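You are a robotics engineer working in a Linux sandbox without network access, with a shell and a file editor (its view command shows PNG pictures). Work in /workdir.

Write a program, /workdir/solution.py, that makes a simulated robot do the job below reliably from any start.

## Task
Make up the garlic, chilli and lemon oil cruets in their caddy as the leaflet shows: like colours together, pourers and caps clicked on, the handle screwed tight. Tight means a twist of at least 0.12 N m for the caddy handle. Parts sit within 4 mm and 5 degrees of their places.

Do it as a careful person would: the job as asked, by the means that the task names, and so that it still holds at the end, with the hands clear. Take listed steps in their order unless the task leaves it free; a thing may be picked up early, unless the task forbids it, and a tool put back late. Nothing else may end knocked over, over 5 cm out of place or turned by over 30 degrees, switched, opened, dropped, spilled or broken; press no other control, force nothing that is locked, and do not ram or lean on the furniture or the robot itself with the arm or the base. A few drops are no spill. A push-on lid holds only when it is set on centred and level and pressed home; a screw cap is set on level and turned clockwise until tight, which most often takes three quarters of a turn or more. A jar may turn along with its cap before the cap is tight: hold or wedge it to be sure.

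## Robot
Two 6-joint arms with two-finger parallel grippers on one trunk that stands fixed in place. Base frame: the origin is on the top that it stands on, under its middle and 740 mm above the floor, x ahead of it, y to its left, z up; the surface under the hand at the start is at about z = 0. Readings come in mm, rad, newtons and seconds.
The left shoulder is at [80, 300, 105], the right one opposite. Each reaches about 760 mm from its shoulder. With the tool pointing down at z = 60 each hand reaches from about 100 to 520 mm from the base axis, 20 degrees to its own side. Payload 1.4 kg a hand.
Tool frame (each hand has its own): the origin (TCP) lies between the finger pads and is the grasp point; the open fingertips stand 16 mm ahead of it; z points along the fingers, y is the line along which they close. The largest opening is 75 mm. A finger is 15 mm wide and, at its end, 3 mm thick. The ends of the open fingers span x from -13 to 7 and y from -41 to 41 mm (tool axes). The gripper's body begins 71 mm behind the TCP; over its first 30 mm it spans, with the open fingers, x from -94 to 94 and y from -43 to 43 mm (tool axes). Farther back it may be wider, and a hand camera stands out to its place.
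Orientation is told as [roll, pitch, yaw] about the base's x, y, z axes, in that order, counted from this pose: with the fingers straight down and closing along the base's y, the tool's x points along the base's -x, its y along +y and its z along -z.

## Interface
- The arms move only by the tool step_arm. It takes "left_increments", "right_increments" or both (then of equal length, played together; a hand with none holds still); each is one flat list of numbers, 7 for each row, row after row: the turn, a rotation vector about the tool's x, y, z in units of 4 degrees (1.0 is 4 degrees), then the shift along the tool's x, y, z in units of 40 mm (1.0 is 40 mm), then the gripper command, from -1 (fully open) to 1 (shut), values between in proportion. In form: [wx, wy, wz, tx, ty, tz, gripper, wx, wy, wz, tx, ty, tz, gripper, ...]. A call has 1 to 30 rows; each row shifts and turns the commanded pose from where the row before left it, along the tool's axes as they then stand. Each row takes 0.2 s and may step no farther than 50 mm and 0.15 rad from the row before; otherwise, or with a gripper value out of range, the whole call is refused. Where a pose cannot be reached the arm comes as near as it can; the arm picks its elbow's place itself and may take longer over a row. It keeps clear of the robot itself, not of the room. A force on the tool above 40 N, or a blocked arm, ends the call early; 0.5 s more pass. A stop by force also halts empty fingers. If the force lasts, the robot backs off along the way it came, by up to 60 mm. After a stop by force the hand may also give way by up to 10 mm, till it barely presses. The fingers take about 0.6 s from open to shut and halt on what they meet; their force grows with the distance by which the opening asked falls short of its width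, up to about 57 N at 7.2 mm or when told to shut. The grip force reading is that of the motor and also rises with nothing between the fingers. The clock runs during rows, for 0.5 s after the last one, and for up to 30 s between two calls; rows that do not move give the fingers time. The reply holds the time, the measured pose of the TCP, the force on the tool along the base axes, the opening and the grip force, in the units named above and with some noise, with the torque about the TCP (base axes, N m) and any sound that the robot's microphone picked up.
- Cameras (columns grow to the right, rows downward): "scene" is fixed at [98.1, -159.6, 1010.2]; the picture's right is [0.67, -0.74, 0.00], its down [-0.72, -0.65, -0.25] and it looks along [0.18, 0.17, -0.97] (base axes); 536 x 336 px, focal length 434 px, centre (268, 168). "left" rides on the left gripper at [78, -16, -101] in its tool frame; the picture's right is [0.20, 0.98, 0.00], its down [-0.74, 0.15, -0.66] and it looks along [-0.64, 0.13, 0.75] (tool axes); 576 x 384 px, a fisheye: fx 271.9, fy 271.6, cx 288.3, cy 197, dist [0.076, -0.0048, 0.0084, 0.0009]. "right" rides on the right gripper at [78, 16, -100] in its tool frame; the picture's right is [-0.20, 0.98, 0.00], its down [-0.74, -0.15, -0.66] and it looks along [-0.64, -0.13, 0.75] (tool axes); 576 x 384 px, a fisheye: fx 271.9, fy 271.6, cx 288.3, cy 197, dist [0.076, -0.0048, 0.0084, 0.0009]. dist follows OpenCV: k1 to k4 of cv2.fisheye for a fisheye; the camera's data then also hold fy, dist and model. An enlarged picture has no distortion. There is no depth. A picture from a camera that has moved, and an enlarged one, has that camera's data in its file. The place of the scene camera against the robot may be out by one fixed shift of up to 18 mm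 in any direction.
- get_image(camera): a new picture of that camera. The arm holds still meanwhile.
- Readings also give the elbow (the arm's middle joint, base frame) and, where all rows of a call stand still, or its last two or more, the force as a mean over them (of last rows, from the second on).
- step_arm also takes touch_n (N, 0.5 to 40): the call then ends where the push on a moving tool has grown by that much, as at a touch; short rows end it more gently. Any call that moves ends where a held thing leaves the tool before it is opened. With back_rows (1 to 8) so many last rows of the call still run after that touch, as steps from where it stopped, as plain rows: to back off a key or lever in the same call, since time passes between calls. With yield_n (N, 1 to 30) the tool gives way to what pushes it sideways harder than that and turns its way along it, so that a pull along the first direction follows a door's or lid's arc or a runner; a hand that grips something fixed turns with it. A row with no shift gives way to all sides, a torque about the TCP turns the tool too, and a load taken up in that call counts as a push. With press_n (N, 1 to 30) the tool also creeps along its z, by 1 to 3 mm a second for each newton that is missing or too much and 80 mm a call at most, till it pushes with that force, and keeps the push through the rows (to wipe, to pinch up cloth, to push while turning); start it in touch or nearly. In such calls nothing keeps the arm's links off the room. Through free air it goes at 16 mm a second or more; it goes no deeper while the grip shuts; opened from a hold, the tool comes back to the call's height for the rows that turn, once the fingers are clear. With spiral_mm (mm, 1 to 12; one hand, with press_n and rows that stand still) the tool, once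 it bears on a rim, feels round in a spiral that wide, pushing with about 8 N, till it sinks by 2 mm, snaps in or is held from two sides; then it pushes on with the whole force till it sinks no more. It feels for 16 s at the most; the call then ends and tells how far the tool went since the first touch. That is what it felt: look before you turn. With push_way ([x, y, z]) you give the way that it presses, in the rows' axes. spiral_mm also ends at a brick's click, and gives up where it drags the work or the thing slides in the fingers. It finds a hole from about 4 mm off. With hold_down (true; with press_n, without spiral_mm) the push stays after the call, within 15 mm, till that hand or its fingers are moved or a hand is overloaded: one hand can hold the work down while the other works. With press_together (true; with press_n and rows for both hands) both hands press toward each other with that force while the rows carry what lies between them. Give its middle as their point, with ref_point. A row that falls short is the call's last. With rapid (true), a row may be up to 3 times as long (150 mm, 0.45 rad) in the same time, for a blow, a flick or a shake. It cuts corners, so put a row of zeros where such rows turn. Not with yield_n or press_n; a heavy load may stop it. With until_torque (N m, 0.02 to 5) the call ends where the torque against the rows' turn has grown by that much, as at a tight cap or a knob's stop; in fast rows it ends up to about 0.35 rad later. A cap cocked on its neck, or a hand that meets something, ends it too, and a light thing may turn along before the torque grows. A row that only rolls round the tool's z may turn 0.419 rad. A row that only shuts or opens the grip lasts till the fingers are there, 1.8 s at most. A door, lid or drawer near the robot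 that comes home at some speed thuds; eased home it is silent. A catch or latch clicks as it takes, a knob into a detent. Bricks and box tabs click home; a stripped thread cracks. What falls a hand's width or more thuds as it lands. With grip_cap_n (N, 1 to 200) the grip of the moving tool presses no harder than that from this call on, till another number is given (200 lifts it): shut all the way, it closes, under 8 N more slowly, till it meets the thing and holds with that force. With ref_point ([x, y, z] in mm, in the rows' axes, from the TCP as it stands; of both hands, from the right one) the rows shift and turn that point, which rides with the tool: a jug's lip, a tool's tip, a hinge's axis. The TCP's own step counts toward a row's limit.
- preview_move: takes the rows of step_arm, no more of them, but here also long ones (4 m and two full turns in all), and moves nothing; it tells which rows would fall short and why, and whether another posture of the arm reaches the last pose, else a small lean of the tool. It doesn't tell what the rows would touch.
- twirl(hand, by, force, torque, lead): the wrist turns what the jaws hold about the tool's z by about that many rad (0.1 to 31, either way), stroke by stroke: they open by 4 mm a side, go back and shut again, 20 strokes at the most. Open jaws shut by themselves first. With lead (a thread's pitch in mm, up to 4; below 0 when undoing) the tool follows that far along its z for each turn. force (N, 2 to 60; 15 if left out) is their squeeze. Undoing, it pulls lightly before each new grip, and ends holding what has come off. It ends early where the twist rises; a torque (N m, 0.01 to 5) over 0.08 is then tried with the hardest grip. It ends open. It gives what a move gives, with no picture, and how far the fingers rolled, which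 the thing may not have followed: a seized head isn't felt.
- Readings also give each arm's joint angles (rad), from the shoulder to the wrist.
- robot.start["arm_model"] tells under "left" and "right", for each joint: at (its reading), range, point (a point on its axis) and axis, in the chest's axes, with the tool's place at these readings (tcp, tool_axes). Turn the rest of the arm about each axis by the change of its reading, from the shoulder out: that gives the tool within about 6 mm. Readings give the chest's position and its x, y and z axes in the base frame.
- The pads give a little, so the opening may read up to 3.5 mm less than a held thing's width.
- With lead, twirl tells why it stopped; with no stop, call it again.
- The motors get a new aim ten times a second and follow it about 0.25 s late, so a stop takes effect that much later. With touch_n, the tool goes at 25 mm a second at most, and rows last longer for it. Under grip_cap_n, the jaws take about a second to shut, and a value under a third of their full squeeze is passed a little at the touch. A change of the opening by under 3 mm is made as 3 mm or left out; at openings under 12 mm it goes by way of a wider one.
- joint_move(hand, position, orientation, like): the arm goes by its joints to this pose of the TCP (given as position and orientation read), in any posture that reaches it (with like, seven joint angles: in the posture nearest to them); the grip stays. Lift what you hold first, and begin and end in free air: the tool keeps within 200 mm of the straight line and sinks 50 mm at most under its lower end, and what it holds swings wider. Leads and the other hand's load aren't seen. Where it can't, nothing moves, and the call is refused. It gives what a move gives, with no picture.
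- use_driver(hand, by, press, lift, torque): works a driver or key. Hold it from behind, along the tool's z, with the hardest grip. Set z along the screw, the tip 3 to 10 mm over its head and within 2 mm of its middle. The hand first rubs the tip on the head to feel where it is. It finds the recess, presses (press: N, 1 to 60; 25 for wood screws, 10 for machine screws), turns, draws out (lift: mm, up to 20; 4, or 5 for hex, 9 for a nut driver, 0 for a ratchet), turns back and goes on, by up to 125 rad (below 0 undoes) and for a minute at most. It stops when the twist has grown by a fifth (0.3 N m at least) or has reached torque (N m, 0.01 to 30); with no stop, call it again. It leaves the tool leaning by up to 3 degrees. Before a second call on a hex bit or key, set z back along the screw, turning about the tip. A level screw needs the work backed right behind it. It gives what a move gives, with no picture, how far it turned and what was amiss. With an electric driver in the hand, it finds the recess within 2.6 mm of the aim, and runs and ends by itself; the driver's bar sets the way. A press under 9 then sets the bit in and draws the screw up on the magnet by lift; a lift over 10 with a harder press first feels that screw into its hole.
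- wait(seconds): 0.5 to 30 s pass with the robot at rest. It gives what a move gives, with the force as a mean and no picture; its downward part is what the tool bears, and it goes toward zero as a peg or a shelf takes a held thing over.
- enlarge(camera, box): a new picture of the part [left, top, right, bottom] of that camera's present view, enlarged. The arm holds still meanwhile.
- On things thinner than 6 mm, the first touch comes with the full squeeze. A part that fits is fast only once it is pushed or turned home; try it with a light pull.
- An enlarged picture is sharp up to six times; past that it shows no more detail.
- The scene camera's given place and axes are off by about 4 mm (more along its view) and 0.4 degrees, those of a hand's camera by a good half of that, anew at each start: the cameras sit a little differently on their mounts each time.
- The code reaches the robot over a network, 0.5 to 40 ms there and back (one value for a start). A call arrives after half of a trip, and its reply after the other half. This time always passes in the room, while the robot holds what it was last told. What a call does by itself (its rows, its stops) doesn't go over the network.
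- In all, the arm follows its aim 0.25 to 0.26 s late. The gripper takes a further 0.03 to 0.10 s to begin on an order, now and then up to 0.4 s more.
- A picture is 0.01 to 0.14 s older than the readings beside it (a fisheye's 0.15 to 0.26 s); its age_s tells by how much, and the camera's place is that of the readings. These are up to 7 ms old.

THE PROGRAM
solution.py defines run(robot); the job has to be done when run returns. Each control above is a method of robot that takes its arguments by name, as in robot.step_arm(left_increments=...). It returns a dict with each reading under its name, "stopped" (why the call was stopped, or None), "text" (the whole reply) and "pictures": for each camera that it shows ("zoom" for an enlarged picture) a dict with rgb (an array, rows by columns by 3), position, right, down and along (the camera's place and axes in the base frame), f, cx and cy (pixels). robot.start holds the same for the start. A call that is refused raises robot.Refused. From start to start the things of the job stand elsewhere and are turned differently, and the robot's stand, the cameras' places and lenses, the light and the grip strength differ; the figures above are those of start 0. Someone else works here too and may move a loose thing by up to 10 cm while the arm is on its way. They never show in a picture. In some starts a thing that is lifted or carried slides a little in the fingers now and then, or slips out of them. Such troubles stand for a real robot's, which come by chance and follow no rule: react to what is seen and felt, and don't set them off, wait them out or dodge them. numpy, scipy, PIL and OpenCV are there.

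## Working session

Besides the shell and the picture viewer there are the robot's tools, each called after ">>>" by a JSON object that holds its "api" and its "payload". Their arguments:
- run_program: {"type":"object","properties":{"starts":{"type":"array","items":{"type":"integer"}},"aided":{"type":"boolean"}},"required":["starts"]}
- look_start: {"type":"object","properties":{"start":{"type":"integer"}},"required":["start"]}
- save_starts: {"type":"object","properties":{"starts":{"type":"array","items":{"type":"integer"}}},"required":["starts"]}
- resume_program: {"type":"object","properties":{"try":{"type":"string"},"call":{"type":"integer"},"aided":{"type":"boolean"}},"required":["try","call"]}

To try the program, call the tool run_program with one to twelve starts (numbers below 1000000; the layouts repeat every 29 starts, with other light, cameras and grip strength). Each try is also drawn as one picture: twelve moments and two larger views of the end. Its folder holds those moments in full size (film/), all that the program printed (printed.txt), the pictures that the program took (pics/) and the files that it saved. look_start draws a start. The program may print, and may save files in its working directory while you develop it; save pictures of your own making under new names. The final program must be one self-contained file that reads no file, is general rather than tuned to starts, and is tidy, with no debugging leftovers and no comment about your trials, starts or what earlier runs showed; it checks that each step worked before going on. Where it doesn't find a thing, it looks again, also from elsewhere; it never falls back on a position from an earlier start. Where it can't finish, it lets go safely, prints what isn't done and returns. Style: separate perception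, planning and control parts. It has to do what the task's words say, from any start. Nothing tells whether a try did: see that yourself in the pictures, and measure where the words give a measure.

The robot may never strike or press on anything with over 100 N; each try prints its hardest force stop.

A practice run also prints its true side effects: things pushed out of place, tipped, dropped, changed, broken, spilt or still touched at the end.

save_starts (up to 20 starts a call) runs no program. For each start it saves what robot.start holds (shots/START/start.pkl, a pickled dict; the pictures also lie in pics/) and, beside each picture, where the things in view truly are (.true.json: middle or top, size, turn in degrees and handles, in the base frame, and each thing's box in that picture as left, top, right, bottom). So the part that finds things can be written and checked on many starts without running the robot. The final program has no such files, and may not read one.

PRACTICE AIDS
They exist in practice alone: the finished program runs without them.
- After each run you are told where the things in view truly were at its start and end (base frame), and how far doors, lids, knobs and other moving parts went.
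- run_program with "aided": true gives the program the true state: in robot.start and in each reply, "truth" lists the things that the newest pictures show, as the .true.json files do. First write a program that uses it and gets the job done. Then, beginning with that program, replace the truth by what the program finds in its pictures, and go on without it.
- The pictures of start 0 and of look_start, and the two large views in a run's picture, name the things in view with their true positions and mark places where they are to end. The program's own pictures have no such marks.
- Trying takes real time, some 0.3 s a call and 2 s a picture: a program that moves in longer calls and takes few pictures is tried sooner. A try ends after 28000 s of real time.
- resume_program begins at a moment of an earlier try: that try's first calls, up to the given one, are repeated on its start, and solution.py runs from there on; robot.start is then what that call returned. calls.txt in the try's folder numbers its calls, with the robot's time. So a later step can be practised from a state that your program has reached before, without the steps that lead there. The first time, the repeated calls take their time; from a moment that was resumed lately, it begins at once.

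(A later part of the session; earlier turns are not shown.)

```bash
cd /workdir && cat src/a_model.py src/f_control.py
```

```text
"""Makes up three oil cruets in their caddy, in the order of the leaflet.

The program has five parts: models of the robot and of the parts, perception,
planning, control, and the job itself. Lengths are in mm, angles in rad, and a
pose is a 4 x 4 matrix in the base frame unless its name says otherwise.
"""
import itertools
import math
from collections import namedtuple
from contextlib import contextmanager

import cv2
import numpy as np
from scipy.spatial import ConvexHull

# ======================================================================
# Models: geometry
# ======================================================================

DEG = math.pi / 180
UP = np.array([0.0, 0.0, 1.0])
TOOL_DOWN = np.diag([-1.0, 1.0, -1.0])


def norm(v):
    return float(np.linalg.norm(v))


def unit(v):
    return v / (np.linalg.norm(v, axis=-1, keepdims=True) + 1e-12)


def ramp(x, low, high):
    return np.clip((x - low) / (high - low), 0, 1)


def wrap(angle):
    return (angle + math.pi) % (2 * math.pi) - math.pi


def level(heading):
    """The level unit vector with this heading."""
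    return np.array([math.cos(heading), math.sin(heading), 0.0])


def heading_of(v):
    return math.atan2(v[1], v[0])


def rot(vector):
    return cv2.Rodrigues(np.array(vector, float))[0]


def rot_vector(matrix):
    skew = (matrix - matrix.T)[[2, 0, 1], [1, 2, 0]] / 2
    cos = (np.trace(matrix) - 1) / 2
    if cos < -0.9:
        return cv2.Rodrigues(np.ascontiguousarray(matrix))[0].ravel()
    return unit(skew) * math.atan2(norm(skew), cos)


def rot_onto(a, b):
    """The least rotation that takes direction a to direction b."""
    axis = np.cross(a, b)
    if norm(axis) < 1e-9:
        axis = np.cross(a, [0.6, 0.8, 0.0])
    return rot(unit(axis) * math.atan2(norm(np.cross(a, b)), np.dot(a, b)))


def pose(position=(0, 0, 0), rotation=None):
    out = np.eye(4)
    out[:3, 3] = position
    if rotation is not None:
        out[:3, :3] = rotation
    return out


def inverse(p):
    return pose(-p[:3, :3].T @ p[:3, 3], p[:3, :3].T)


def apply(p, points):
    return np.asarray(points, float) @ p[:3, :3].T + p[:3, 3]


def shifted(p, shift):
    return pose(p[:3, 3] + shift, p[:3, :3])


def turned(p, vector, about):
    """The pose p turned by a rotation vector about a point."""
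    r = rot(vector)
    return pose(about - r @ about, r) @ p


def motion(twist):
    """The small motion with this shift (first three) and turn (last three)."""
    return pose(twist[:3], rot(twist[3:]))


def twist_of(p):
    return np.r_[p[:3, 3], rot_vector(p[:3, :3])]


def adjoint(p):
    """Takes twists from the frame p to the frame that p is given in."""
    out = np.zeros((6, 6))
    out[:3, :3] = out[3:, 3:] = p[:3, :3]
    out[:3, 3:] = np.cross(p[:3, 3], p[:3, :3].T).T
    return out


def lean_of(p):
    """How far the z axis of a pose is from upright."""
    return math.acos(np.clip(p[2, 2], -1, 1))


def tool_rotation(heading, tilt):
    """Fingers down with the camera behind, then tilted forward to the heading."""
    return rot(UP * heading) @ rot([0, -tilt, 0]) @ TOOL_DOWN


# ======================================================================
# Models: the robot
# ======================================================================

SIDES = ("left", "right")
MOVING_JOINTS = [0, 1, 3, 4, 5, 6]
MAX_OPENING = 75.0
FINGERTIP = 16.0

# The two edges of a finger that its camera sees against the background, from
# the tip back: x, distance outward from the pad's face, z (tool axes).
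FINGER_BACK = np.array([(-5.6, 0.3, 16), (-18.6, 0.27, 1.6), (-39.5, 1.7, -21.6),
                        (-56, 2.84, -39.6)])
FINGER_FRONT = np.array([(5.4, 2.94, 14.9), (5.55, 7.65, -11.9), (5.7, 12.4, -23.7),
                         (5.7, 18.8, -39)])


def other_side(side):
    return SIDES[side == SIDES[0]]


def read_pose(reading, side):
    """The tool's pose as a reading gives it."""
    roll, pitch, yaw = np.eye(3) * reading[side + "_orientation"]
    return pose(reading[side + "_position"], rot(yaw) @ rot(pitch) @ rot(roll) @ TOOL_DOWN)


class Kinematics:
    """An arm as its motors reckon it: a base turn, three pitch joints, a side tilt, a roll."""

    SHOULDER_OUT, UPPER_ARM, FOREARM, WRIST_DROP = 20.0, 264.0, np.array([245.0, 0, 60.0]), 74.0
    WRIST_IN_TOOL = np.array([-44.0, 0.0, -166.3])
    LINK_KG = (1.2, 0.9, 0.6, 1.0)
    STIFFNESS = np.array([80, 80, 80, 10, 10, 10]) * 1000.0

    def __init__(self, start, side):
        model = start["arm_model"][side]
        self.limits = np.array(model["range"])[MOVING_JOINTS]
        self.base = np.array([*model["point"][0][:2], start["chest position"][2]])
        self.hand = math.copysign(1, model["axis"][0][2])

    def chain(self, q):
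        """The tool's pose, a point on each joint's axis, and these axes."""
        frame = rot(UP * self.hand * q[0])
        across = frame[:, 1]
        shoulder = self.base + self.SHOULDER_OUT * frame[:, 0]
        elbow = shoulder + frame @ rot([0, q[1], 0]) @ (self.UPPER_ARM * UP)
        pitch = elbow + frame @ rot([0, q[1] + q[2] - math.pi / 2, 0]) @ self.FOREARM
        frame = frame @ rot([0, q[1] + q[2] + q[3] - math.pi, 0])
        wrist = pitch - self.WRIST_DROP * frame[:, 2]
        side_axis = -self.hand * frame[:, 0]
        frame = rot(side_axis * (q[4] - math.pi / 2)) @ frame
        roll_axis = -self.hand * frame[:, 2]
        frame = rot(roll_axis * q[5]) @ frame @ TOOL_DOWN
        tool = pose(wrist - frame @ self.WRIST_IN_TOOL, frame)
        points = np.array([self.base, shoulder, elbow, pitch, wrist, wrist])
        axes = np.array([self.hand * UP, across, across, across, side_axis, roll_axis])
        return tool, points, axes

    def solve(self, tool):
        """Joint angles for a tool pose, whatever their limits; None beyond the arm's length."""
        wrist = apply(tool, self.WRIST_IN_TOOL) - self.base
        turn = heading_of(wrist)
        m = rot(-UP * turn) @ tool[:3, :3] @ TOOL_DOWN
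        pitch = math.atan2(m[0, 2], m[2, 2])
        out = math.hypot(*wrist[:2]) - self.SHOULDER_OUT + self.WRIST_DROP * math.sin(pitch)
        high = wrist[2] + self.WRIST_DROP * math.cos(pitch)
        span, upper, fore = math.hypot(out, high), self.UPPER_ARM, norm(self.FOREARM)
        bend = (span ** 2 - upper ** 2 - fore ** 2) / (2 * upper * fore)
        if abs(bend) >= 1:
            return None
        bend = math.acos(bend)
        shoulder = math.atan2(out, high) - math.atan2(
            fore * math.sin(bend), upper + fore * math.cos(bend))
        elbow = bend + math.atan2(self.FOREARM[2], self.FOREARM[0])
        return np.array([self.hand * turn, shoulder, elbow, pitch + math.pi - shoulder - elbow,
                         math.pi / 2 + self.hand * math.asin(np.clip(m[1, 2], -1, 1)),
                         -self.hand * math.atan2(m[1, 0], m[1, 1])])

    def joint_twists(self, q):
        """The twist (base frame) that each joint gives the tool, as columns."""
        _, points, axes = self.chain(q)
        return np.vstack([np.cross(points, axes).T, axes.T])

    def aim_for(self, tool, force, point):
        """The pose to command so that the soft arm stands at tool and pushes so at a point."""
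        q = self.solve(tool)
        torques = self.joint_twists(q).T @ np.r_[force, np.cross(point, force)]
        return self.chain(q + torques / self.STIFFNESS)[0]

    def weight_torques(self, q):
        """Roughly what the arm's own weight loads each joint with, in N m."""
        tool, points, axes = self.chain(q)
        middles = [*(points[1:4] + points[2:5]) / 2, apply(tool, [-35, 0, -100])]
        torques = np.zeros(6)
        for middle, kg, joints in zip(middles, self.LINK_KG, (2, 3, 4, 6)):
            arm = middle - points[:joints]
            torques[:joints] += 0.00981 * kg * (
                arm[:, 0] * axes[:joints, 1] - arm[:, 1] * axes[:joints, 0])
        return torques


# ======================================================================
# Models: the parts
# ======================================================================

PLAIN, WHITE, RED, YELLOW, OWN = range(5)
COLOURS = {WHITE: "white", RED: "red", YELLOW: "yellow"}
TRAY_FLOOR, TRAY_RIM = 4.0, 10.0
TRAY_HALF = np.array([115.0, 120.0])
STAND_ROW = 70.0
CRUET_TRAY_RADIUS = 152.0
CADDY_FLOOR = 14.0
RING_SPREAD = 52.0
STUD_TOP = 26.0


class Lathe:
    """A surface of revolution about an upright axis.

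    profile: (radius, height) corners, going outward, up, then inward.
    tint: its colour, one for all faces or one for each.
    creases: the corners that show as an edge even where both faces are seen.
    trust: how much its edges count in a fit.
    """

    def __init__(self, profile, tint=PLAIN, creases=(), trust=1.0, opaque=True, at=(0, 0, 0)):
        self.profile = np.array(profile, float)
        self.tints = np.broadcast_to(tint, len(profile) - 1)
        self.creases, self.trust, self.opaque = creases, trust, opaque
        self.at = np.array(at, float)


def ring_place(colour):
    """The middle of a ring's floor in the caddy's frame."""
    return RING_SPREAD * level(120 * DEG * (colour - WHITE)) + CADDY_FLOOR * UP


RING = [(29, 0), (31.5, 0), (31.5, 15.3), (30.8, 16), (27.5, 16), (26.8, 15.3), (26.8, 0), (29, 0)]
SHAPES = {
    "caddy": [
        Lathe([(0, 2), (88, 2), (88, 12), (86, 14), (0, 14)], trust=0.4),
        Lathe([(0, 14), (3, 14), (3, 25), (2, STUD_TOP), (0, STUD_TOP)]),
        *[Lathe(RING, colour, at=ring_place(colour)) for colour in COLOURS]],
    "cruet": [
        Lathe([(26, 55), (26, 40), (26.2, 40), (26.2, 70), (26, 70), (26, 55)],
              (PLAIN, OWN, OWN, OWN, PLAIN), creases=(2, 3)),
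        Lathe([(0, 0), (24, 0), (26, 2), (26, 39), (25.9, 39)], trust=0.3, opaque=False),
        Lathe([(26, 74), (19, 92), (19, 100), (22, 100), (22, 103), (19, 103), (19, 114),
               (18, 115), (0, 115)], trust=0.3, opaque=False)],
    "infuser": [
        Lathe([(0, 85), (18, 85), (18, 88), (12.5, 88), (12.5, 98), (11.5, 99), (0, 99)],
              OWN, creases=(2, 4)),
        Lathe([(0, 0), (10, 0), *[(14, z) for z in (5, 7.5, 26, 28, 45, 47, 64, 66, 85)], (0, 85)],
              creases=range(3, 10), trust=0.25)],
    "pourer": [
        Lathe([(0, 0), (23.5, 0), (23.5, 29), (21.5, 31), (0, 31)], OWN, creases=(2,)),
        Lathe([(7, 31), (7, 41.7), (4, 41.7), (4, 57), (3, 58), (0, 58)], trust=0.5)],
    "cap": [
        Lathe([(0, 19), (4.5, 19), (4.5, 0), (8, 0), (8, 19.2), (5.2, 22), (0, 22)], OWN)],
    "handle": [
        Lathe([(0, 0), (9, 0), (9, 24), (4, 30), (4, 190), (7, 190), (14, 196), (14, 214),
               (10, 220), (0, 220)], creases=(2,))],
    "infuser stand": [
        Lathe([(0, 0), (20, 0), (20, 21.5), (16, 21.5), (16, 1), (0, 1)], creases=(2,))],
    "handle stand": [
        Lathe([(0, 0), (13, 0), (13, 20), (10, 20), (10, 1), (0, 1)], creases=(2,))],
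    "tray": [],
    "ring": [Lathe(RING, OWN)],
}

# The room that each kind of thing takes up, as cylinders: radius, foot, top.
BULK = {
    "caddy": [(88, 0, 14), (84, 14, 30)],
    "cruet": [(26, 0, 80), (22.5, 80, 115)],
    "infuser": [(14, 0, 85), (18, 85, 88), (12.5, 88, 99)],
    "pourer": [(23.5, 0, 31), (7, 31, 42), (4, 42, 58)],
    "cap": [(8, 0, 22)],
    "handle": [(9, 0, 30), (4, 30, 190), (14, 190, 220)],
    "infuser stand": [(20, 0, 21.5)],
    "handle stand": [(13, 0, 20)],
    "tray": [(0, 0, TRAY_RIM)],
}

# How a part is handled: the width it is gripped by, the lowest that a fingertip
# may come on it, what it sits on and how high on that, how far above its seat it
# comes clear and how far above it the fit gets close, the hardest push on it, the
# lean from which it rights itself, and the heights about its seat worth a look.
Handling = namedtuple("Handling", "width lowest support seat clear entry push rights sight")
HANDLING = {
    "cruet": Handling(52, 51, "caddy", CADDY_FLOOR, 16, 16, 0, 0, (0, 16)),
    "infuser": Handling(25, 89.5, "cruet", 30, 85, 85, 0, 0, (0, 85)),
    "pourer": Handling(47, 8, "cruet", 103.7, 26, 14.5, 30, 14 * DEG, (-65, 0)),
    "cap": Handling(16, 5, "pourer", 42, 16, 16, 24, 16 * DEG, (-42, 0)),
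    "handle": Handling(28, 194, "caddy", CADDY_FLOOR, 16, 12, 0, 0, (0, 55)),
}
THREAD_LENGTH, THREAD_PITCH = 4.0, 1.0
TIGHT_TWIST = 0.2

# A part on its side: the height of its foot's middle, and the slope of its axis.
LYING = {"cruet": (26, 0), "infuser": (14, 4 / 85), "pourer": (23.5, 0), "cap": (8, 0),
         "handle": (9, 5 / 196)}


def height_of(kind):
    return BULK[kind][-1][2]


def width_of(kind):
    return 2 * max(radius for radius, _, _ in BULK[kind])


def lying_pose(kind, middle, heading):
    """A part on its side, its middle over this point of a level top, its top toward the heading."""
    high, slope = LYING[kind]
    foot = middle - level(heading) * height_of(kind) / 2 + UP * high
    return pose(foot, rot(UP * heading) @ rot([0, math.pi / 2 - slope, 0]))


# ======================================================================
# Control: moving the arms and taking pictures
# ======================================================================

class Setback(Exception):
    """A step did not go as planned; the job takes stock and tries anew."""


def eased(count):
    """Shares of a way, one for each row, that start and end gently."""
    shares = np.arange(1, count + 1) / count
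    return shares ** 2 * (3 - 2 * shares)


def between(a, b, share):
    turn = rot_vector(a[:3, :3].T @ b[:3, :3])
    return pose(a[:3, 3] + share * (b[:3, 3] - a[:3, 3]), a[:3, :3] @ rot(share * turn))


def steps_in(a, b, shift, turn):
    """How many steps of this shift and turn lie between two poses."""
    change = twist_of(inverse(a) @ b)
    return max(norm(change[:3]) / shift, norm(change[3:]) / turn)


class Arm:
    """One arm. Goals are true poses; the belief turns them into what the motors are told."""

    ROW_SHIFT, ROW_TURN, SWING_TURN = 42.0, 0.135, 0.09

    def __init__(self, robot, belief, side):
        self.robot, self.belief, self.side = robot, belief, side
        self.tool = belief.tools[side]
        self.asked = MAX_OPENING
        self.wood = wood_colour(robot.start["pictures"][side]["rgb"])
        self.clicks = 0

    def take(self, reply):
        self.clicks += any(sound in str(reply.get("heard")) for sound in ("snap", "click"))
        for side, tool in self.belief.tools.items():
            self.belief.take_reading(side, read_pose(reply, side))
            tool.opening = reply[side + "_width"]
        return reply

    def send(self, changes, still=1, opening=None, **options):
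        """Moves the tool by these changes of pose, a row for each; tells why it stopped, if so.

        A new opening is taken on half way.
        """
        twists = [twist_of(change) for change in changes] + [np.zeros(6)] * still
        rows = []
        for twist in twists:
            if opening is not None and len(rows) >= len(changes) // 2:
                self.asked = float(np.clip(opening, 0, MAX_OPENING))
            rows.append([*twist[3:] / (4 * DEG), *twist[:3] / 40, 1 - 2 * self.asked / MAX_OPENING])
        for first in range(0, len(rows), 30):
            flat = [round(float(value), 5) for row in rows[first:first + 30] for value in row]
            reply = self.take(self.robot.step_arm(**{self.side + "_increments": flat}, **options))
            if reply["stopped"]:
                return reply["stopped"]
        return None

    def trace(self, readings, start=None, **options):
        """Moves the tool through these poses, as they would be read."""
        poses = [self.tool.reading if start is None else start, *readings]
        return self.send([inverse(a) @ b for a, b in zip(poses[:-1], poses[1:])], **options)

    def to_read(self, goal):
        reading = self.tool.pose_to_read(goal)
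        if reading is None:
            raise Setback("a pose is out of reach")
        return reading

    def follow(self, route, opening=None):
        """Goes through these true postures, straight in the joints from one to the next."""
        chain, readings = self.tool.kinematics.chain, []
        stops = [self.tool.read_joints, *map(self.tool.joints_to_read, route)]
        for a, b in zip(stops[:-1], stops[1:]):
            coarse = [chain(a + share * (b - a))[0] for share in np.linspace(0, 1, 9)]
            steps = 8 * max(steps_in(p, q, self.ROW_SHIFT, self.ROW_TURN)
                            for p, q in zip(coarse[:-1], coarse[1:]))
            readings += [chain(a + share * (b - a))[0] for share in eased(int(1.5 * steps) + 2)]
        stopped = self.trace(readings, opening=opening)
        if stopped or steps_in(self.tool.reading, readings[-1], 15, 5 * DEG) > 1:
            raise Setback(f"the {self.side} arm did not get through: {stopped}")

    def slide(self, goal, step=20.0, **options):
        """Goes straight to a true pose."""
        here, there = self.tool.reading, self.to_read(goal)
        count = int(1.5 * steps_in(here, there, step, step / 250)) + 1
        stopped = self.trace([between(here, there, share) for share in eased(count)], **options)
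        if stopped:
            raise Setback(f"the {self.side} hand was stopped: {stopped}")

    def lift(self, height):
        self.slide(shifted(self.tool.pose, UP * height))

    def miss(self, goal, point):
        """How far a point that rides with the tool is from where the goal puts it."""
        return apply(goal @ inverse(self.tool.pose), point) - point

    def settle(self, goal, point=None, within=0.35, tries=4):
        """Nudges the tool, against the joints' friction, till it stands at the goal."""
        riding = np.zeros(3) if point is None else apply(inverse(self.tool.pose), point)
        for _ in range(tries):
            miss = self.miss(goal, apply(self.tool.pose, riding))
            miss[2] -= np.clip(miss[2], -1, 1)
            square = steps_in(self.tool.pose, goal, math.inf, 0.8 * DEG) < 1
            if square and norm(miss * [1, 1, 0.6]) < within:
                return
            self.slide(shifted(self.tool.pose, miss) if square else goal)

    def set_opening(self, opening):
        self.send([], still=3, opening=opening)
        return self.tool.opening

    def press(self, point, most):
        """Pushes straight down through a point, harder and harder, till it clicks."""
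        start = command = self.tool.reading
        point, clicks = apply(start @ inverse(self.tool.pose), point), self.clicks
        for force in np.arange(3, most + 1, 3):
            here = shifted(start, UP * (self.tool.reading[2, 3] - start[2, 3]))
            if norm(self.tool.reading[:3, 3] - here[:3, 3]) > 6:
                break
            aim = self.tool.kinematics.aim_for(here, -force * UP, point)
            stopped = self.send([inverse(command) @ aim], still=0)
            command = self.tool.reading if stopped else aim
            if stopped or self.clicks > clicks:
                break
        here = shifted(start, UP * (self.tool.reading[2, 3] - start[2, 3]))
        self.trace([between(command, here, share) for share in eased(4)], command)

    def swing(self, axis, angle, push=0.0, **options):
        """Turns the tool about an upright axis through a point, pushing down on it meanwhile.

        Tells why it stopped, if so.
        """
        start = self.tool.pose
        point = apply(self.tool.reading @ inverse(start), axis)
        shares = np.r_[0, eased(int(1.5 * abs(angle) / self.SWING_TURN) + 1), 1]
        readings = [self.to_read(turned(start, UP * angle * share, axis)) for share in shares]
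        aims = [self.tool.kinematics.aim_for(each, -push * UP, point) for each in readings[:-1]]
        return self.trace([*aims, readings[-1]], **options)

    def twist(self, count=1):
        """How hard the tool is held back from turning clockwise, in N m."""
        return np.mean([self.take(self.robot.wait(seconds=0.5))[self.side + "_torque"][2]
                        for _ in range(count)])

    def look(self, focus=None):
        """A view from where the hand stands, enlarged around these points if they are few."""
        box = None if focus is None else self.box_around(focus)
        if box is None:
            reply = self.robot.get_image(camera=self.side)
        else:
            reply = self.robot.enlarge(camera=self.side, box=box)
        picture = Picture(next(iter(reply["pictures"].values())), self.wood)
        return View(self.belief, self.tool, picture)

    def box_around(self, points):
        lens = self.tool.lens
        uv = np.clip(lens.project(apply(inverse(self.tool.camera.pose), points)), 0, lens.size)
        low, high = uv.min(axis=0), uv.max(axis=0)
        side = max(110, (high - low).max() + 30)
        if side > 330:
            return None
        corner = np.clip((low + high - side) / 2, 0, lens.size - side).astype(int)
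        return [int(v) for v in (*corner, *(corner + int(side)))]
```

```bash
cd /workdir && cat src/c_belief.py src/d_eyes.py
```

```text
# ======================================================================
# Perception: what is believed about the arms and the parts
# ======================================================================

class Frame:
    """An uncertain pose in the frame of its parent, or of the base if it has none."""

    size = 6

    def __init__(self, parent=None, local=None):
        self.parent, self.local = parent, np.eye(4) if local is None else local
        self.span = None

    @property
    def pose(self):
        return self.local if self.parent is None else self.parent.pose @ self.local

    @property
    def root(self):
        return self if self.parent is None else self.parent.root

    def own_rates(self):
        return adjoint(self.pose)

    def correct(self, errors):
        self.local = self.local @ motion(errors)


class Tool(Frame):
    """Where a tool truly is.

    Each joint is off its reading by an offset, a share of its angle, a sag under
    the arm's weight, and a drift that changes as the arm moves.
    """

    size = 24
    SIGMAS = DEG * np.array([2, 2, 2, 2, 2, 2,
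                             0.7, 0.7, 0.7, 0.7, 0.7, 0.7,
                             0, 0.25, 0.9, 0.9, 0.9, 0.9,
                             0.15, 0.2, 0.25, 0.3, 0.3, 0.3])
    DRIFT_ANGLE = 1.0
    REST = np.array([0, 0.2, 1.5, 1.2, math.pi / 2, 0])

    def __init__(self, start, side):
        super().__init__()
        self.side, self.kinematics = side, Kinematics(start, side)
        self.errors = np.zeros(self.size)
        self.opening = start[side + "_width"]
        self.set_reading(read_pose(start, side))
        self.lens = Picture(start["pictures"][side], None)
        self.camera = Frame(self, inverse(self.reading) @ self.lens.given_pose)

    def error_terms(self, q):
        return np.hstack([np.eye(6), np.diag(q - self.REST),
                          np.diag(self.kinematics.weight_torques(q)), np.eye(6)])

    def set_reading(self, reading):
        self.reading, self.read_joints = reading, self.kinematics.solve(reading)
        self.terms = self.error_terms(self.read_joints)
        self.correct(0)

    def correct(self, errors):
        self.errors = self.errors + errors
        self.joints = self.read_joints + self.terms @ self.errors
        self.local = self.kinematics.chain(self.joints)[0]

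    def own_rates(self):
        return self.kinematics.joint_twists(self.joints) @ self.terms

    def joints_to_read(self, joints, rounds=3):
        """What the joints read when they truly stand at these angles."""
        read = joints - (self.joints - self.read_joints)
        for _ in range(rounds):
            read = joints - self.error_terms(read) @ self.errors
        return read

    def pose_to_read(self, tool):
        """What the tool reads when it truly has this pose."""
        joints = self.kinematics.solve(tool)
        return None if joints is None else self.kinematics.chain(self.joints_to_read(joints))[0]


class Part(Frame):
    """A thing on the table. It is known from its first sight on, and found while it is not lost."""

    def __init__(self, kind, colour=PLAIN):
        super().__init__()
        self.kind, self.colour = kind, colour
        self.name = f"{COLOURS.get(colour, '')} {kind}".strip()
        self.known = self.found = self.seated = False

    @property
    def middle(self):
        return apply(self.pose, UP * height_of(self.kind) / 2)

    @property
    def top(self):
        """The height that it reaches to, or would on a tray if it has not been seen."""
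        if not self.known:
            return TRAY_FLOOR + height_of(self.kind)
        return self.middle[2] + height_of(self.kind) / 2

    @property
    def located(self):
        """Whether it is found, and so is all that it sits on."""
        return self.found and getattr(self.parent, "located", True)

    @property
    def held(self):
        return isinstance(self.parent, Tool)

    @property
    def upright(self):
        return lean_of(self.pose) < 25 * DEG


class Belief:
    """A Kalman filter over the errors of both arms, their cameras and all parts."""

    MOUNT_SIGMAS = np.array([2, 2, 3, 0.25 * DEG, 0.25 * DEG, 0.25 * DEG])

    def __init__(self, start):
        self.tools = {side: Tool(start, side) for side in SIDES}
        self.parts = {(kind, colour): Part(kind, colour) for colour in COLOURS
                      for kind in ("cruet", "infuser", "pourer", "cap", "infuser stand")}
        self.parts.update({(kind, PLAIN): Part(kind)
                           for kind in ("caddy", "handle", "handle stand", "tray")})
        self.caddy, self.tray = self.part("caddy"), self.part("tray")
        self.cruet_tray = None
        self.frames = [*self.tools.values(), *(tool.camera for tool in self.tools.values()),
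                       *self.parts.values()]
        self.size = 0
        for frame in self.frames:
            frame.span = slice(self.size, self.size + frame.size)
            self.size += frame.size
        self.covariance = np.zeros((self.size, self.size))
        for tool in self.tools.values():
            self.covariance[tool.span, tool.span] = np.diag(tool.SIGMAS ** 2)
            self.covariance[tool.camera.span, tool.camera.span] = np.diag(self.MOUNT_SIGMAS ** 2)

    def part(self, kind, colour=PLAIN):
        return self.parts.get((kind, colour)) or self.parts.get((kind, PLAIN))

    def found_parts(self):
        return [part for part in self.parts.values() if part.located]

    def held_by(self, tool):
        return next((part for part in self.parts.values() if part.parent is tool), None)

    def seat_of(self, part):
        """What a part belongs on, and the pose it belongs in, in that thing's frame."""
        handling = HANDLING[part.kind]
        place = ring_place(part.colour) if part.kind == "cruet" else UP * handling.seat
        return self.part(handling.support, part.colour), pose(place)

    def seat_pose(self, part):
        support, local = self.seat_of(part)
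        return support.pose @ local

    def floor_heights(self, points):
        """The height of the top that a loose thing would rest on at each point."""
        heights = np.zeros(len(points))
        if self.tray.known:
            local = apply(inverse(self.tray.pose), points)
            heights[np.all(np.abs(local[:, :2]) < TRAY_HALF, axis=1)] = TRAY_FLOOR
        return heights

    def rates(self, frame):
        """The twist (base frame) that each error of the belief gives a frame."""
        if frame is None:
            return np.zeros((6, self.size))
        rates = self.rates(frame.parent)
        rates[:, frame.span] += frame.own_rates()
        return rates

    def relation(self, frame, to):
        """A frame's pose in another, and the twist (own frame) that each error gives it there."""
        local = frame.pose if to is None else inverse(to.pose) @ frame.pose
        return local, adjoint(inverse(frame.pose)) @ (self.rates(frame) - self.rates(to))

    def spread(self, rates):
        return rates @ self.covariance @ rates.T

    def learn(self, rates, information, pull):
        """Takes in a measurement of the twist that these rates give."""
        shared = self.covariance @ rates.T
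        gain = shared @ np.linalg.inv(np.eye(len(pull)) + information @ rates @ shared)
        self.covariance -= gain @ information @ shared.T
        self.covariance = (self.covariance + self.covariance.T) / 2
        errors = gain @ pull
        for frame in self.frames:
            frame.correct(errors[frame.span])

    def take_reading(self, side, reading):
        tool = self.tools[side]
        before = tool.read_joints
        tool.set_reading(reading)
        self.let_drift(tool, np.abs(tool.read_joints - before).sum())

    def let_drift(self, tool, angle):
        """The arm's drift changes as it does over so much motion of its joints."""
        keep = math.exp(-angle / tool.DRIFT_ANGLE)
        drift = slice(tool.span.stop - 6, tool.span.stop)
        self.covariance[drift] *= keep
        self.covariance[:, drift] *= keep
        self.covariance[drift, drift] += np.diag(tool.SIGMAS[-6:] ** 2) * (1 - keep ** 2)
        tool.correct(np.r_[np.zeros(18), (keep - 1) * tool.errors[-6:]])

    def put(self, part, parent, local):
        """Forgets where a part was, and takes it to be just here."""
        part.parent, part.local = parent, local
        self.covariance[part.span] = 0
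        self.covariance[:, part.span] = 0

    def loosen(self, frame, shift, turn, about=None):
        """Adds doubt (mm, degrees) along the axes of the pose about, or else its own."""
        carry = np.eye(6) if about is None else adjoint(inverse(frame.pose) @ about)
        sigmas = np.r_[np.ones(3) * shift, np.ones(3) * turn * DEG]
        self.covariance[frame.span, frame.span] += carry @ np.diag(sigmas ** 2) @ carry.T

    def attach(self, part, parent):
        """From now on the part moves with this parent."""
        local, rates = self.relation(part, parent)
        change = np.eye(self.size)
        change[part.span] = rates
        self.covariance = change @ self.covariance @ change.T
        part.parent, part.local = parent, local

    def require(self, part, to, wanted, shift, turn, axes=None):
        """Takes in that the part has the wanted pose in the frame to, give or take so much."""
        local, rates = self.relation(part, to)
        carry = np.eye(6) if axes is None else adjoint(inverse(axes) @ local)
        sigmas = np.r_[np.ones(3) * shift, np.ones(3) * turn * DEG]
        information = carry.T @ np.diag(sigmas ** -2.0) @ carry
        self.learn(rates, information, information @ twist_of(inverse(local) @ wanted))

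    def grasp(self, part, tool):
        """The fingers have closed on the part: it lies midway between them and goes with them."""
        pinch = tool.pose @ pose(UP * 8)
        self.loosen(part, (0.3, 3, 0.3), (2, 0.7, 2), pinch)
        self.attach(part, tool)
        axis = part.local[:3, 2]
        nearest = part.local[:3, 3] + axis * (axis @ (UP * 8 - part.local[:3, 3]))
        squared = rot_vector(rot_onto(axis, unit(axis * [1, 0, 1])))
        wanted = shifted(turned(part.local, squared, nearest), nearest * [0, -1, 0])
        self.require(part, tool, wanted, (1e3, 0.25, 1e3), (0.7, 1e3, 0.7), pose(nearest))
        self.let_drift(tool, 0.3)

    def let_go(self, part):
        """The part has been left on the table, where it settles."""
        under = (part.pose[:3, 3] if part.upright else part.middle) * [1, 1, 0]
        under[2] = self.floor_heights(under[None])[0]
        rest = pose(under) if part.upright else lying_pose(
            part.kind, under, heading_of(part.pose[:3, 2]))
        self.put(part, None, rest)
        self.loosen(part, (3, 3, 0.5), (0.2, 0.2, 0 if part.upright else 8), pose(under))

    def place_trays(self):
        """Places the trays and the stands by the parts that stand on them."""
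        for part in self.parts.values():
            if part.kind.endswith("stand"):
                self.put(part, self.part(part.kind.split()[0], part.colour), pose())
                self.attach(part, None)
                part.known = part.found = True
        self.cruet_tray = np.mean([part.middle * [1, 1, 0] for part in self.parts.values()
                                   if part.kind in ("cruet", "handle")], axis=0)
        row = np.array([self.part("infuser", colour).middle for colour in COLOURS])
        pourers = np.mean([self.part("pourer", colour).middle for colour in COLOURS], axis=0)
        back = np.cross(np.linalg.svd(row - row.mean(axis=0))[2][0], UP)
        heading = heading_of(back * (back @ (row.mean(axis=0) - pourers)))
        middle = row.mean(axis=0) * [1, 1, 0] - STAND_ROW * level(heading)
        anchor = self.part("infuser", RED)
        self.put(self.tray, anchor, inverse(anchor.pose) @ pose(middle, rot(UP * heading)))
        self.attach(self.tray, None)
        self.loosen(self.tray, (1.5, 1.5, 0), (0, 0, 0.7))
        self.tray.known = self.tray.found = True


# ======================================================================
# Perception: following and finding the parts in pictures
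# ======================================================================

SEEN, HIDDEN, MISSING = "seen", "hidden", "missing"
WORK_AREA = np.array([(90.0, -640.0), (480.0, 560.0)])
SCAN_STEP = 3.0


class View:
    """A picture of a hand's camera, held against the belief."""

    def __init__(self, belief, tool, picture):
        self.belief, self.tool, self.picture = belief, tool, picture

    # ---- what should be in sight

    def in_sight(self, points, skip=None):
        """Which points (camera frame) are in the picture and behind no thing but skip."""
        camera = self.tool.camera
        clear = self.picture.holds(self.picture.project(points)) & (points[:, 2] > 10)
        clear[clear] = ~gripper_hides(self.tool.opening, camera.local[:3, 3],
                                      apply(camera.local, points[clear]))
        rays, camera_pose = unit(points), camera.pose
        for other in self.belief.found_parts():
            if other is skip or other.kind == "tray":
                continue
            middle = apply(inverse(camera_pose), other.middle)
            size = math.hypot(height_of(other.kind), width_of(other.kind)) / 2
            near = clear & (middle @ middle - (rays @ middle) ** 2 < size ** 2)
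            if near.any():
                into = inverse(other.pose) @ camera_pose
                clear[near] = ~thing_hides(other.kind, into[:3, 3], apply(into, points[near]), 0.3)
        return clear

    def outline(self, part, seen_pose):
        """The part's outline that is in sight, and what share of the whole that is."""
        eye = inverse(seen_pose)[:3, 3]
        spacing = np.clip(3 * norm(eye) / self.picture.focal[0],
                          *np.array([0.04, 0.15]) * width_of(part.kind))
        whole = own_outline(part.kind, part.colour, eye, spacing)
        outline = subset(whole, self.in_sight(apply(seen_pose, whole.points), part))
        return outline, outline.trust.sum() / whole.trust.sum()

    # ---- following

    def fit(self, part, search=True):
        """A fit of the part near where it is believed, with its rates and its share in sight."""
        seen_pose, rates = self.belief.relation(part, self.tool.camera)
        spread = self.belief.spread(rates)
        outline, share = self.outline(part, seen_pose)
        if share < 0.15 or len(outline.points) < 14:
            return None, rates, share
        start, slack = seen_pose, SCAN_STEP + 2
        if search:
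            start, slack = best_start(self.picture, seen_pose, outline, spread)
        for _ in range(3):
            fit = fit_outline(self.picture, seen_pose, outline, spread, start, slack)
            moved = apply(fit.pose, outline.points) - apply(seen_pose, outline.points)
            if np.abs(moved).max() < 1.5 or slack < 1.6:
                break
            start, slack = fit.pose, 1.5
            outline, share = self.outline(part, start)
            if share < 0.15 or len(outline.points) < 14:
                return None, rates, share
        return fit, rates, share

    @staticmethod
    def convinces(fit, matched=0.5):
        return fit is not None and fit.matched > matched and fit.surprise < 25

    def follow(self, part):
        """Corrects the belief by the part's look; tells whether it was seen, hidden or missing."""
        fit, rates, share = self.fit(part)
        if fit is None:
            return HIDDEN
        if not self.convinces(fit, 0.72) and part.kind != "tray":
            before = self.belief.covariance.copy()
            self.doubt(part)
            wider, rates, _ = self.fit(part)
            if self.convinces(wider) and (wider.matched > fit.matched + 0.1
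                                          or not self.convinces(fit)):
                fit = wider
            else:
                self.belief.covariance = before
        if not self.convinces(fit):
            return MISSING if share > 0.4 else HIDDEN
        self.belief.learn(rates, fit.information, fit.pull)
        return SEEN

    def doubt(self, part):
        """Allows that the part has been nudged, or has slid in the fingers."""
        if part.held:
            pinch = self.belief.tools[part.parent.side].pose @ pose(UP * 8)
            self.belief.loosen(part, (4, 0.2, 4), (0.5, 6, 0.5), pinch)
        elif part.parent is not None:
            self.belief.loosen(part, (1.5, 1.5, 3), (2, 2, 0))
        elif part.kind in ("infuser", "handle") and part.upright:
            self.belief.loosen(part, (4, 4, 0.5), (3, 3, 0))
        else:
            self.belief.loosen(part, (5, 5, 0.5), (0.5, 0.5, 4), pose(part.middle))

    def follow_fingers(self):
        """Corrects the camera's mount by the look of the fingers."""
        seen_pose, rates = self.belief.relation(self.tool, self.tool.camera)
        spread, outline = self.belief.spread(rates), finger_outline(self.tool.opening)
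        fit = fit_outline(self.picture, seen_pose, outline, spread,
                          *best_start(self.picture, seen_pose, outline, spread))
        if self.convinces(fit, 0.7):
            self.belief.learn(rates, fit.information, fit.pull)
            return True
        return False

    # ---- finding

    def spots(self, around, radius):
        """A grid of points of the table within radius of a place."""
        low = np.maximum(around[:2] - radius, WORK_AREA[0] - 60)
        high = np.minimum(around[:2] + radius, WORK_AREA[1] + [0, 60])
        x, y = np.meshgrid(*(np.arange(a, b, SCAN_STEP) for a, b in zip(low, high)))
        spots = np.column_stack([x.ravel(), y.ravel(), np.zeros(x.size)])
        return spots[np.hypot(*(spots - around)[:, :2].T) < radius]

    def promising(self, kind, colour, rest, spots):
        """Which shifts of the pose rest put a thing's coloured piece on its colour."""
        lathe, to_camera = SHAPES[kind][0], inverse(self.tool.camera.pose)
        radius, height = 0.85 * lathe.profile[:, 0].max(), np.median(lathe.profile[:, 1])
        probes = np.array([radius * level(k * math.pi / 4) + UP * height for k in range(8)])
        points = apply(to_camera @ rest, probes) + (spots @ to_camera[:3, :3].T)[:, None]
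        uv = self.picture.project(points)
        inside = (self.picture.holds(uv) & (points[..., 2] > 10)).sum(axis=1) >= 5
        if colour == PLAIN or not inside.any():
            return inside
        tints = self.picture.maps(1.4)[0]
        values = np.concatenate([sample(tints, chunk)[..., colour]
                                 for chunk in np.array_split(uv[inside], 1 + len(uv) // 30000)])
        inside[inside] = np.sort(values, axis=1)[:, -4:].mean(axis=1) > 0.4
        return inside

    def scan(self, kind, colour, rest, spots):
        """The best few matches of a thing in the pose rest, shifted to each spot: (score, pose)."""
        spots = spots[self.promising(kind, colour, rest, spots)]
        to_camera, scores = inverse(self.tool.camera.pose), np.zeros(len(spots))
        tiles = np.floor(spots[:, :2] / 60) @ [1000, 1]
        for tile in np.unique(tiles):
            chosen = tiles == tile
            middle = spots[chosen].mean(axis=0)
            seen_pose = to_camera @ shifted(rest, middle)
            outline = own_outline(kind, colour, inverse(seen_pose)[:3, 3], 2.5)
            outline = subset(outline, slice(None, None, 1 + len(outline.points) // 70))
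            scores[chosen] = shift_scores(self.picture, seen_pose, outline,
                                          (spots[chosen] - middle) @ to_camera[:3, :3].T, SCAN_STEP)
        best = []
        while len(best) < 4 and len(scores) and scores.max() > 0.2:
            spot = spots[scores.argmax()]
            best.append((scores.max(), shifted(rest, spot)))
            scores[np.linalg.norm(spots - spot, axis=1) < 12] = 0
        return best

    def caddy_guesses(self, spots):
        """Poses of the caddy: a vivid ring is found first, then the turn about that ring."""
        to_camera, guesses = inverse(self.tool.camera.pose), []
        nudges = np.array(list(itertools.product((-3, 0, 3), (-3, 0, 3), (0,))))
        for colour in (RED, YELLOW):
            for _, ring in self.scan("ring", colour, pose(UP * CADDY_FLOOR), spots)[:2]:
                for turn in np.arange(0, 360, 6) * DEG:
                    guess = ring @ pose(rotation=rot(UP * turn)) @ pose(-ring_place(colour))
                    seen_pose = to_camera @ guess
                    outline = joined([lathe_outline(lathe, inverse(seen_pose)[:3, 3], 8)
                                      for lathe in SHAPES["caddy"][2:]])
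                    scores = shift_scores(self.picture, seen_pose, outline,
                                          nudges @ to_camera[:3, :3].T, 5)
                    guesses.append((scores.max(), shifted(guess, nudges[scores.argmax()])))
        return guesses

    def guesses(self, part, spots, lying):
        """Likely poses of a part that rests on one of the spots, best first."""
        if part.kind == "caddy":
            guesses = self.caddy_guesses(spots)
        elif lying:
            guesses = [guess for heading in np.arange(0, 360, 30 if part.kind == "cap" else 15) * DEG
                       for guess in self.scan(part.kind, part.colour,
                                              lying_pose(part.kind, np.zeros(3), heading), spots)]
        else:
            guesses = self.scan(part.kind, part.colour, pose(), spots)
        guesses.sort(key=lambda guess: -guess[0])
        return [guess for _, guess in guesses if self.has_room(part, guess)][:5]

    def has_room(self, part, guess):
        """Whether a part could be there without running into a thing that has been found."""
        middle = apply(guess, UP * height_of(part.kind) / 2)
        return all(norm((other.middle - middle)[:2]) > (width_of(part.kind) + width_of(other.kind)) / 2 - 6
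                   for other in self.belief.found_parts()
                   if other.parent is None and other.kind in ("caddy", *HANDLING) and other.upright)

    def suppose(self, part, guess, floor_doubt):
        """Takes a part to rest about in this pose."""
        self.belief.put(part, None, guess)
        rests_on = pose([*part.middle[:2], 0])
        turn = 20 if part.kind == "caddy" or not part.upright else 0
        self.belief.loosen(part, (60, 60, floor_doubt), (0.2, 0.2, turn), rests_on)

    def refit(self, part):
        fit, rates, _ = self.fit(part, search=False)
        self.belief.learn(rates, fit.information, fit.pull)

    def way_round(self, part):
        """By how much a lying part matches better as it is believed to lie than end for end."""
        merits = []
        before = part.parent, part.local, self.belief.covariance.copy()
        for guess in (part.pose, turned(part.pose, UP * math.pi, part.middle)):
            self.suppose(part, guess, 1.0)
            fit, _, _ = self.fit(part, search=False)
            merits.append(fit.matched if fit else 0)
        part.parent, part.local, self.belief.covariance = before
        return merits[0] - merits[1]

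    def find(self, part, around, radius, lying=False):
        """Looks for a part within radius of a place; tells whether it is found now."""
        spots, floor_doubt = self.spots(around, radius), 0.3
        if part.kind != "caddy":
            spots[:, 2] = TRAY_FLOOR
            if part.known or lying:
                spots[:, 2], floor_doubt = TRAY_FLOOR / 2, 2.0
        before = part.parent, part.local, self.belief.covariance.copy()
        results = []
        for guess in self.guesses(part, spots, lying):
            self.suppose(part, guess, floor_doubt)
            fit, _, share = self.fit(part, search=False)
            if self.convinces(fit, 0.63) and fit.tinted > 0.35 and share > 0.5:
                results.append((fit.matched * min(1, fit.tinted + 0.3) * share ** 0.25, guess))
        if not results:
            part.parent, part.local, self.belief.covariance = before
            return False
        self.suppose(part, max(results, key=lambda result: result[0])[1], floor_doubt)
        self.refit(part)
        part.found = True
        return True
```

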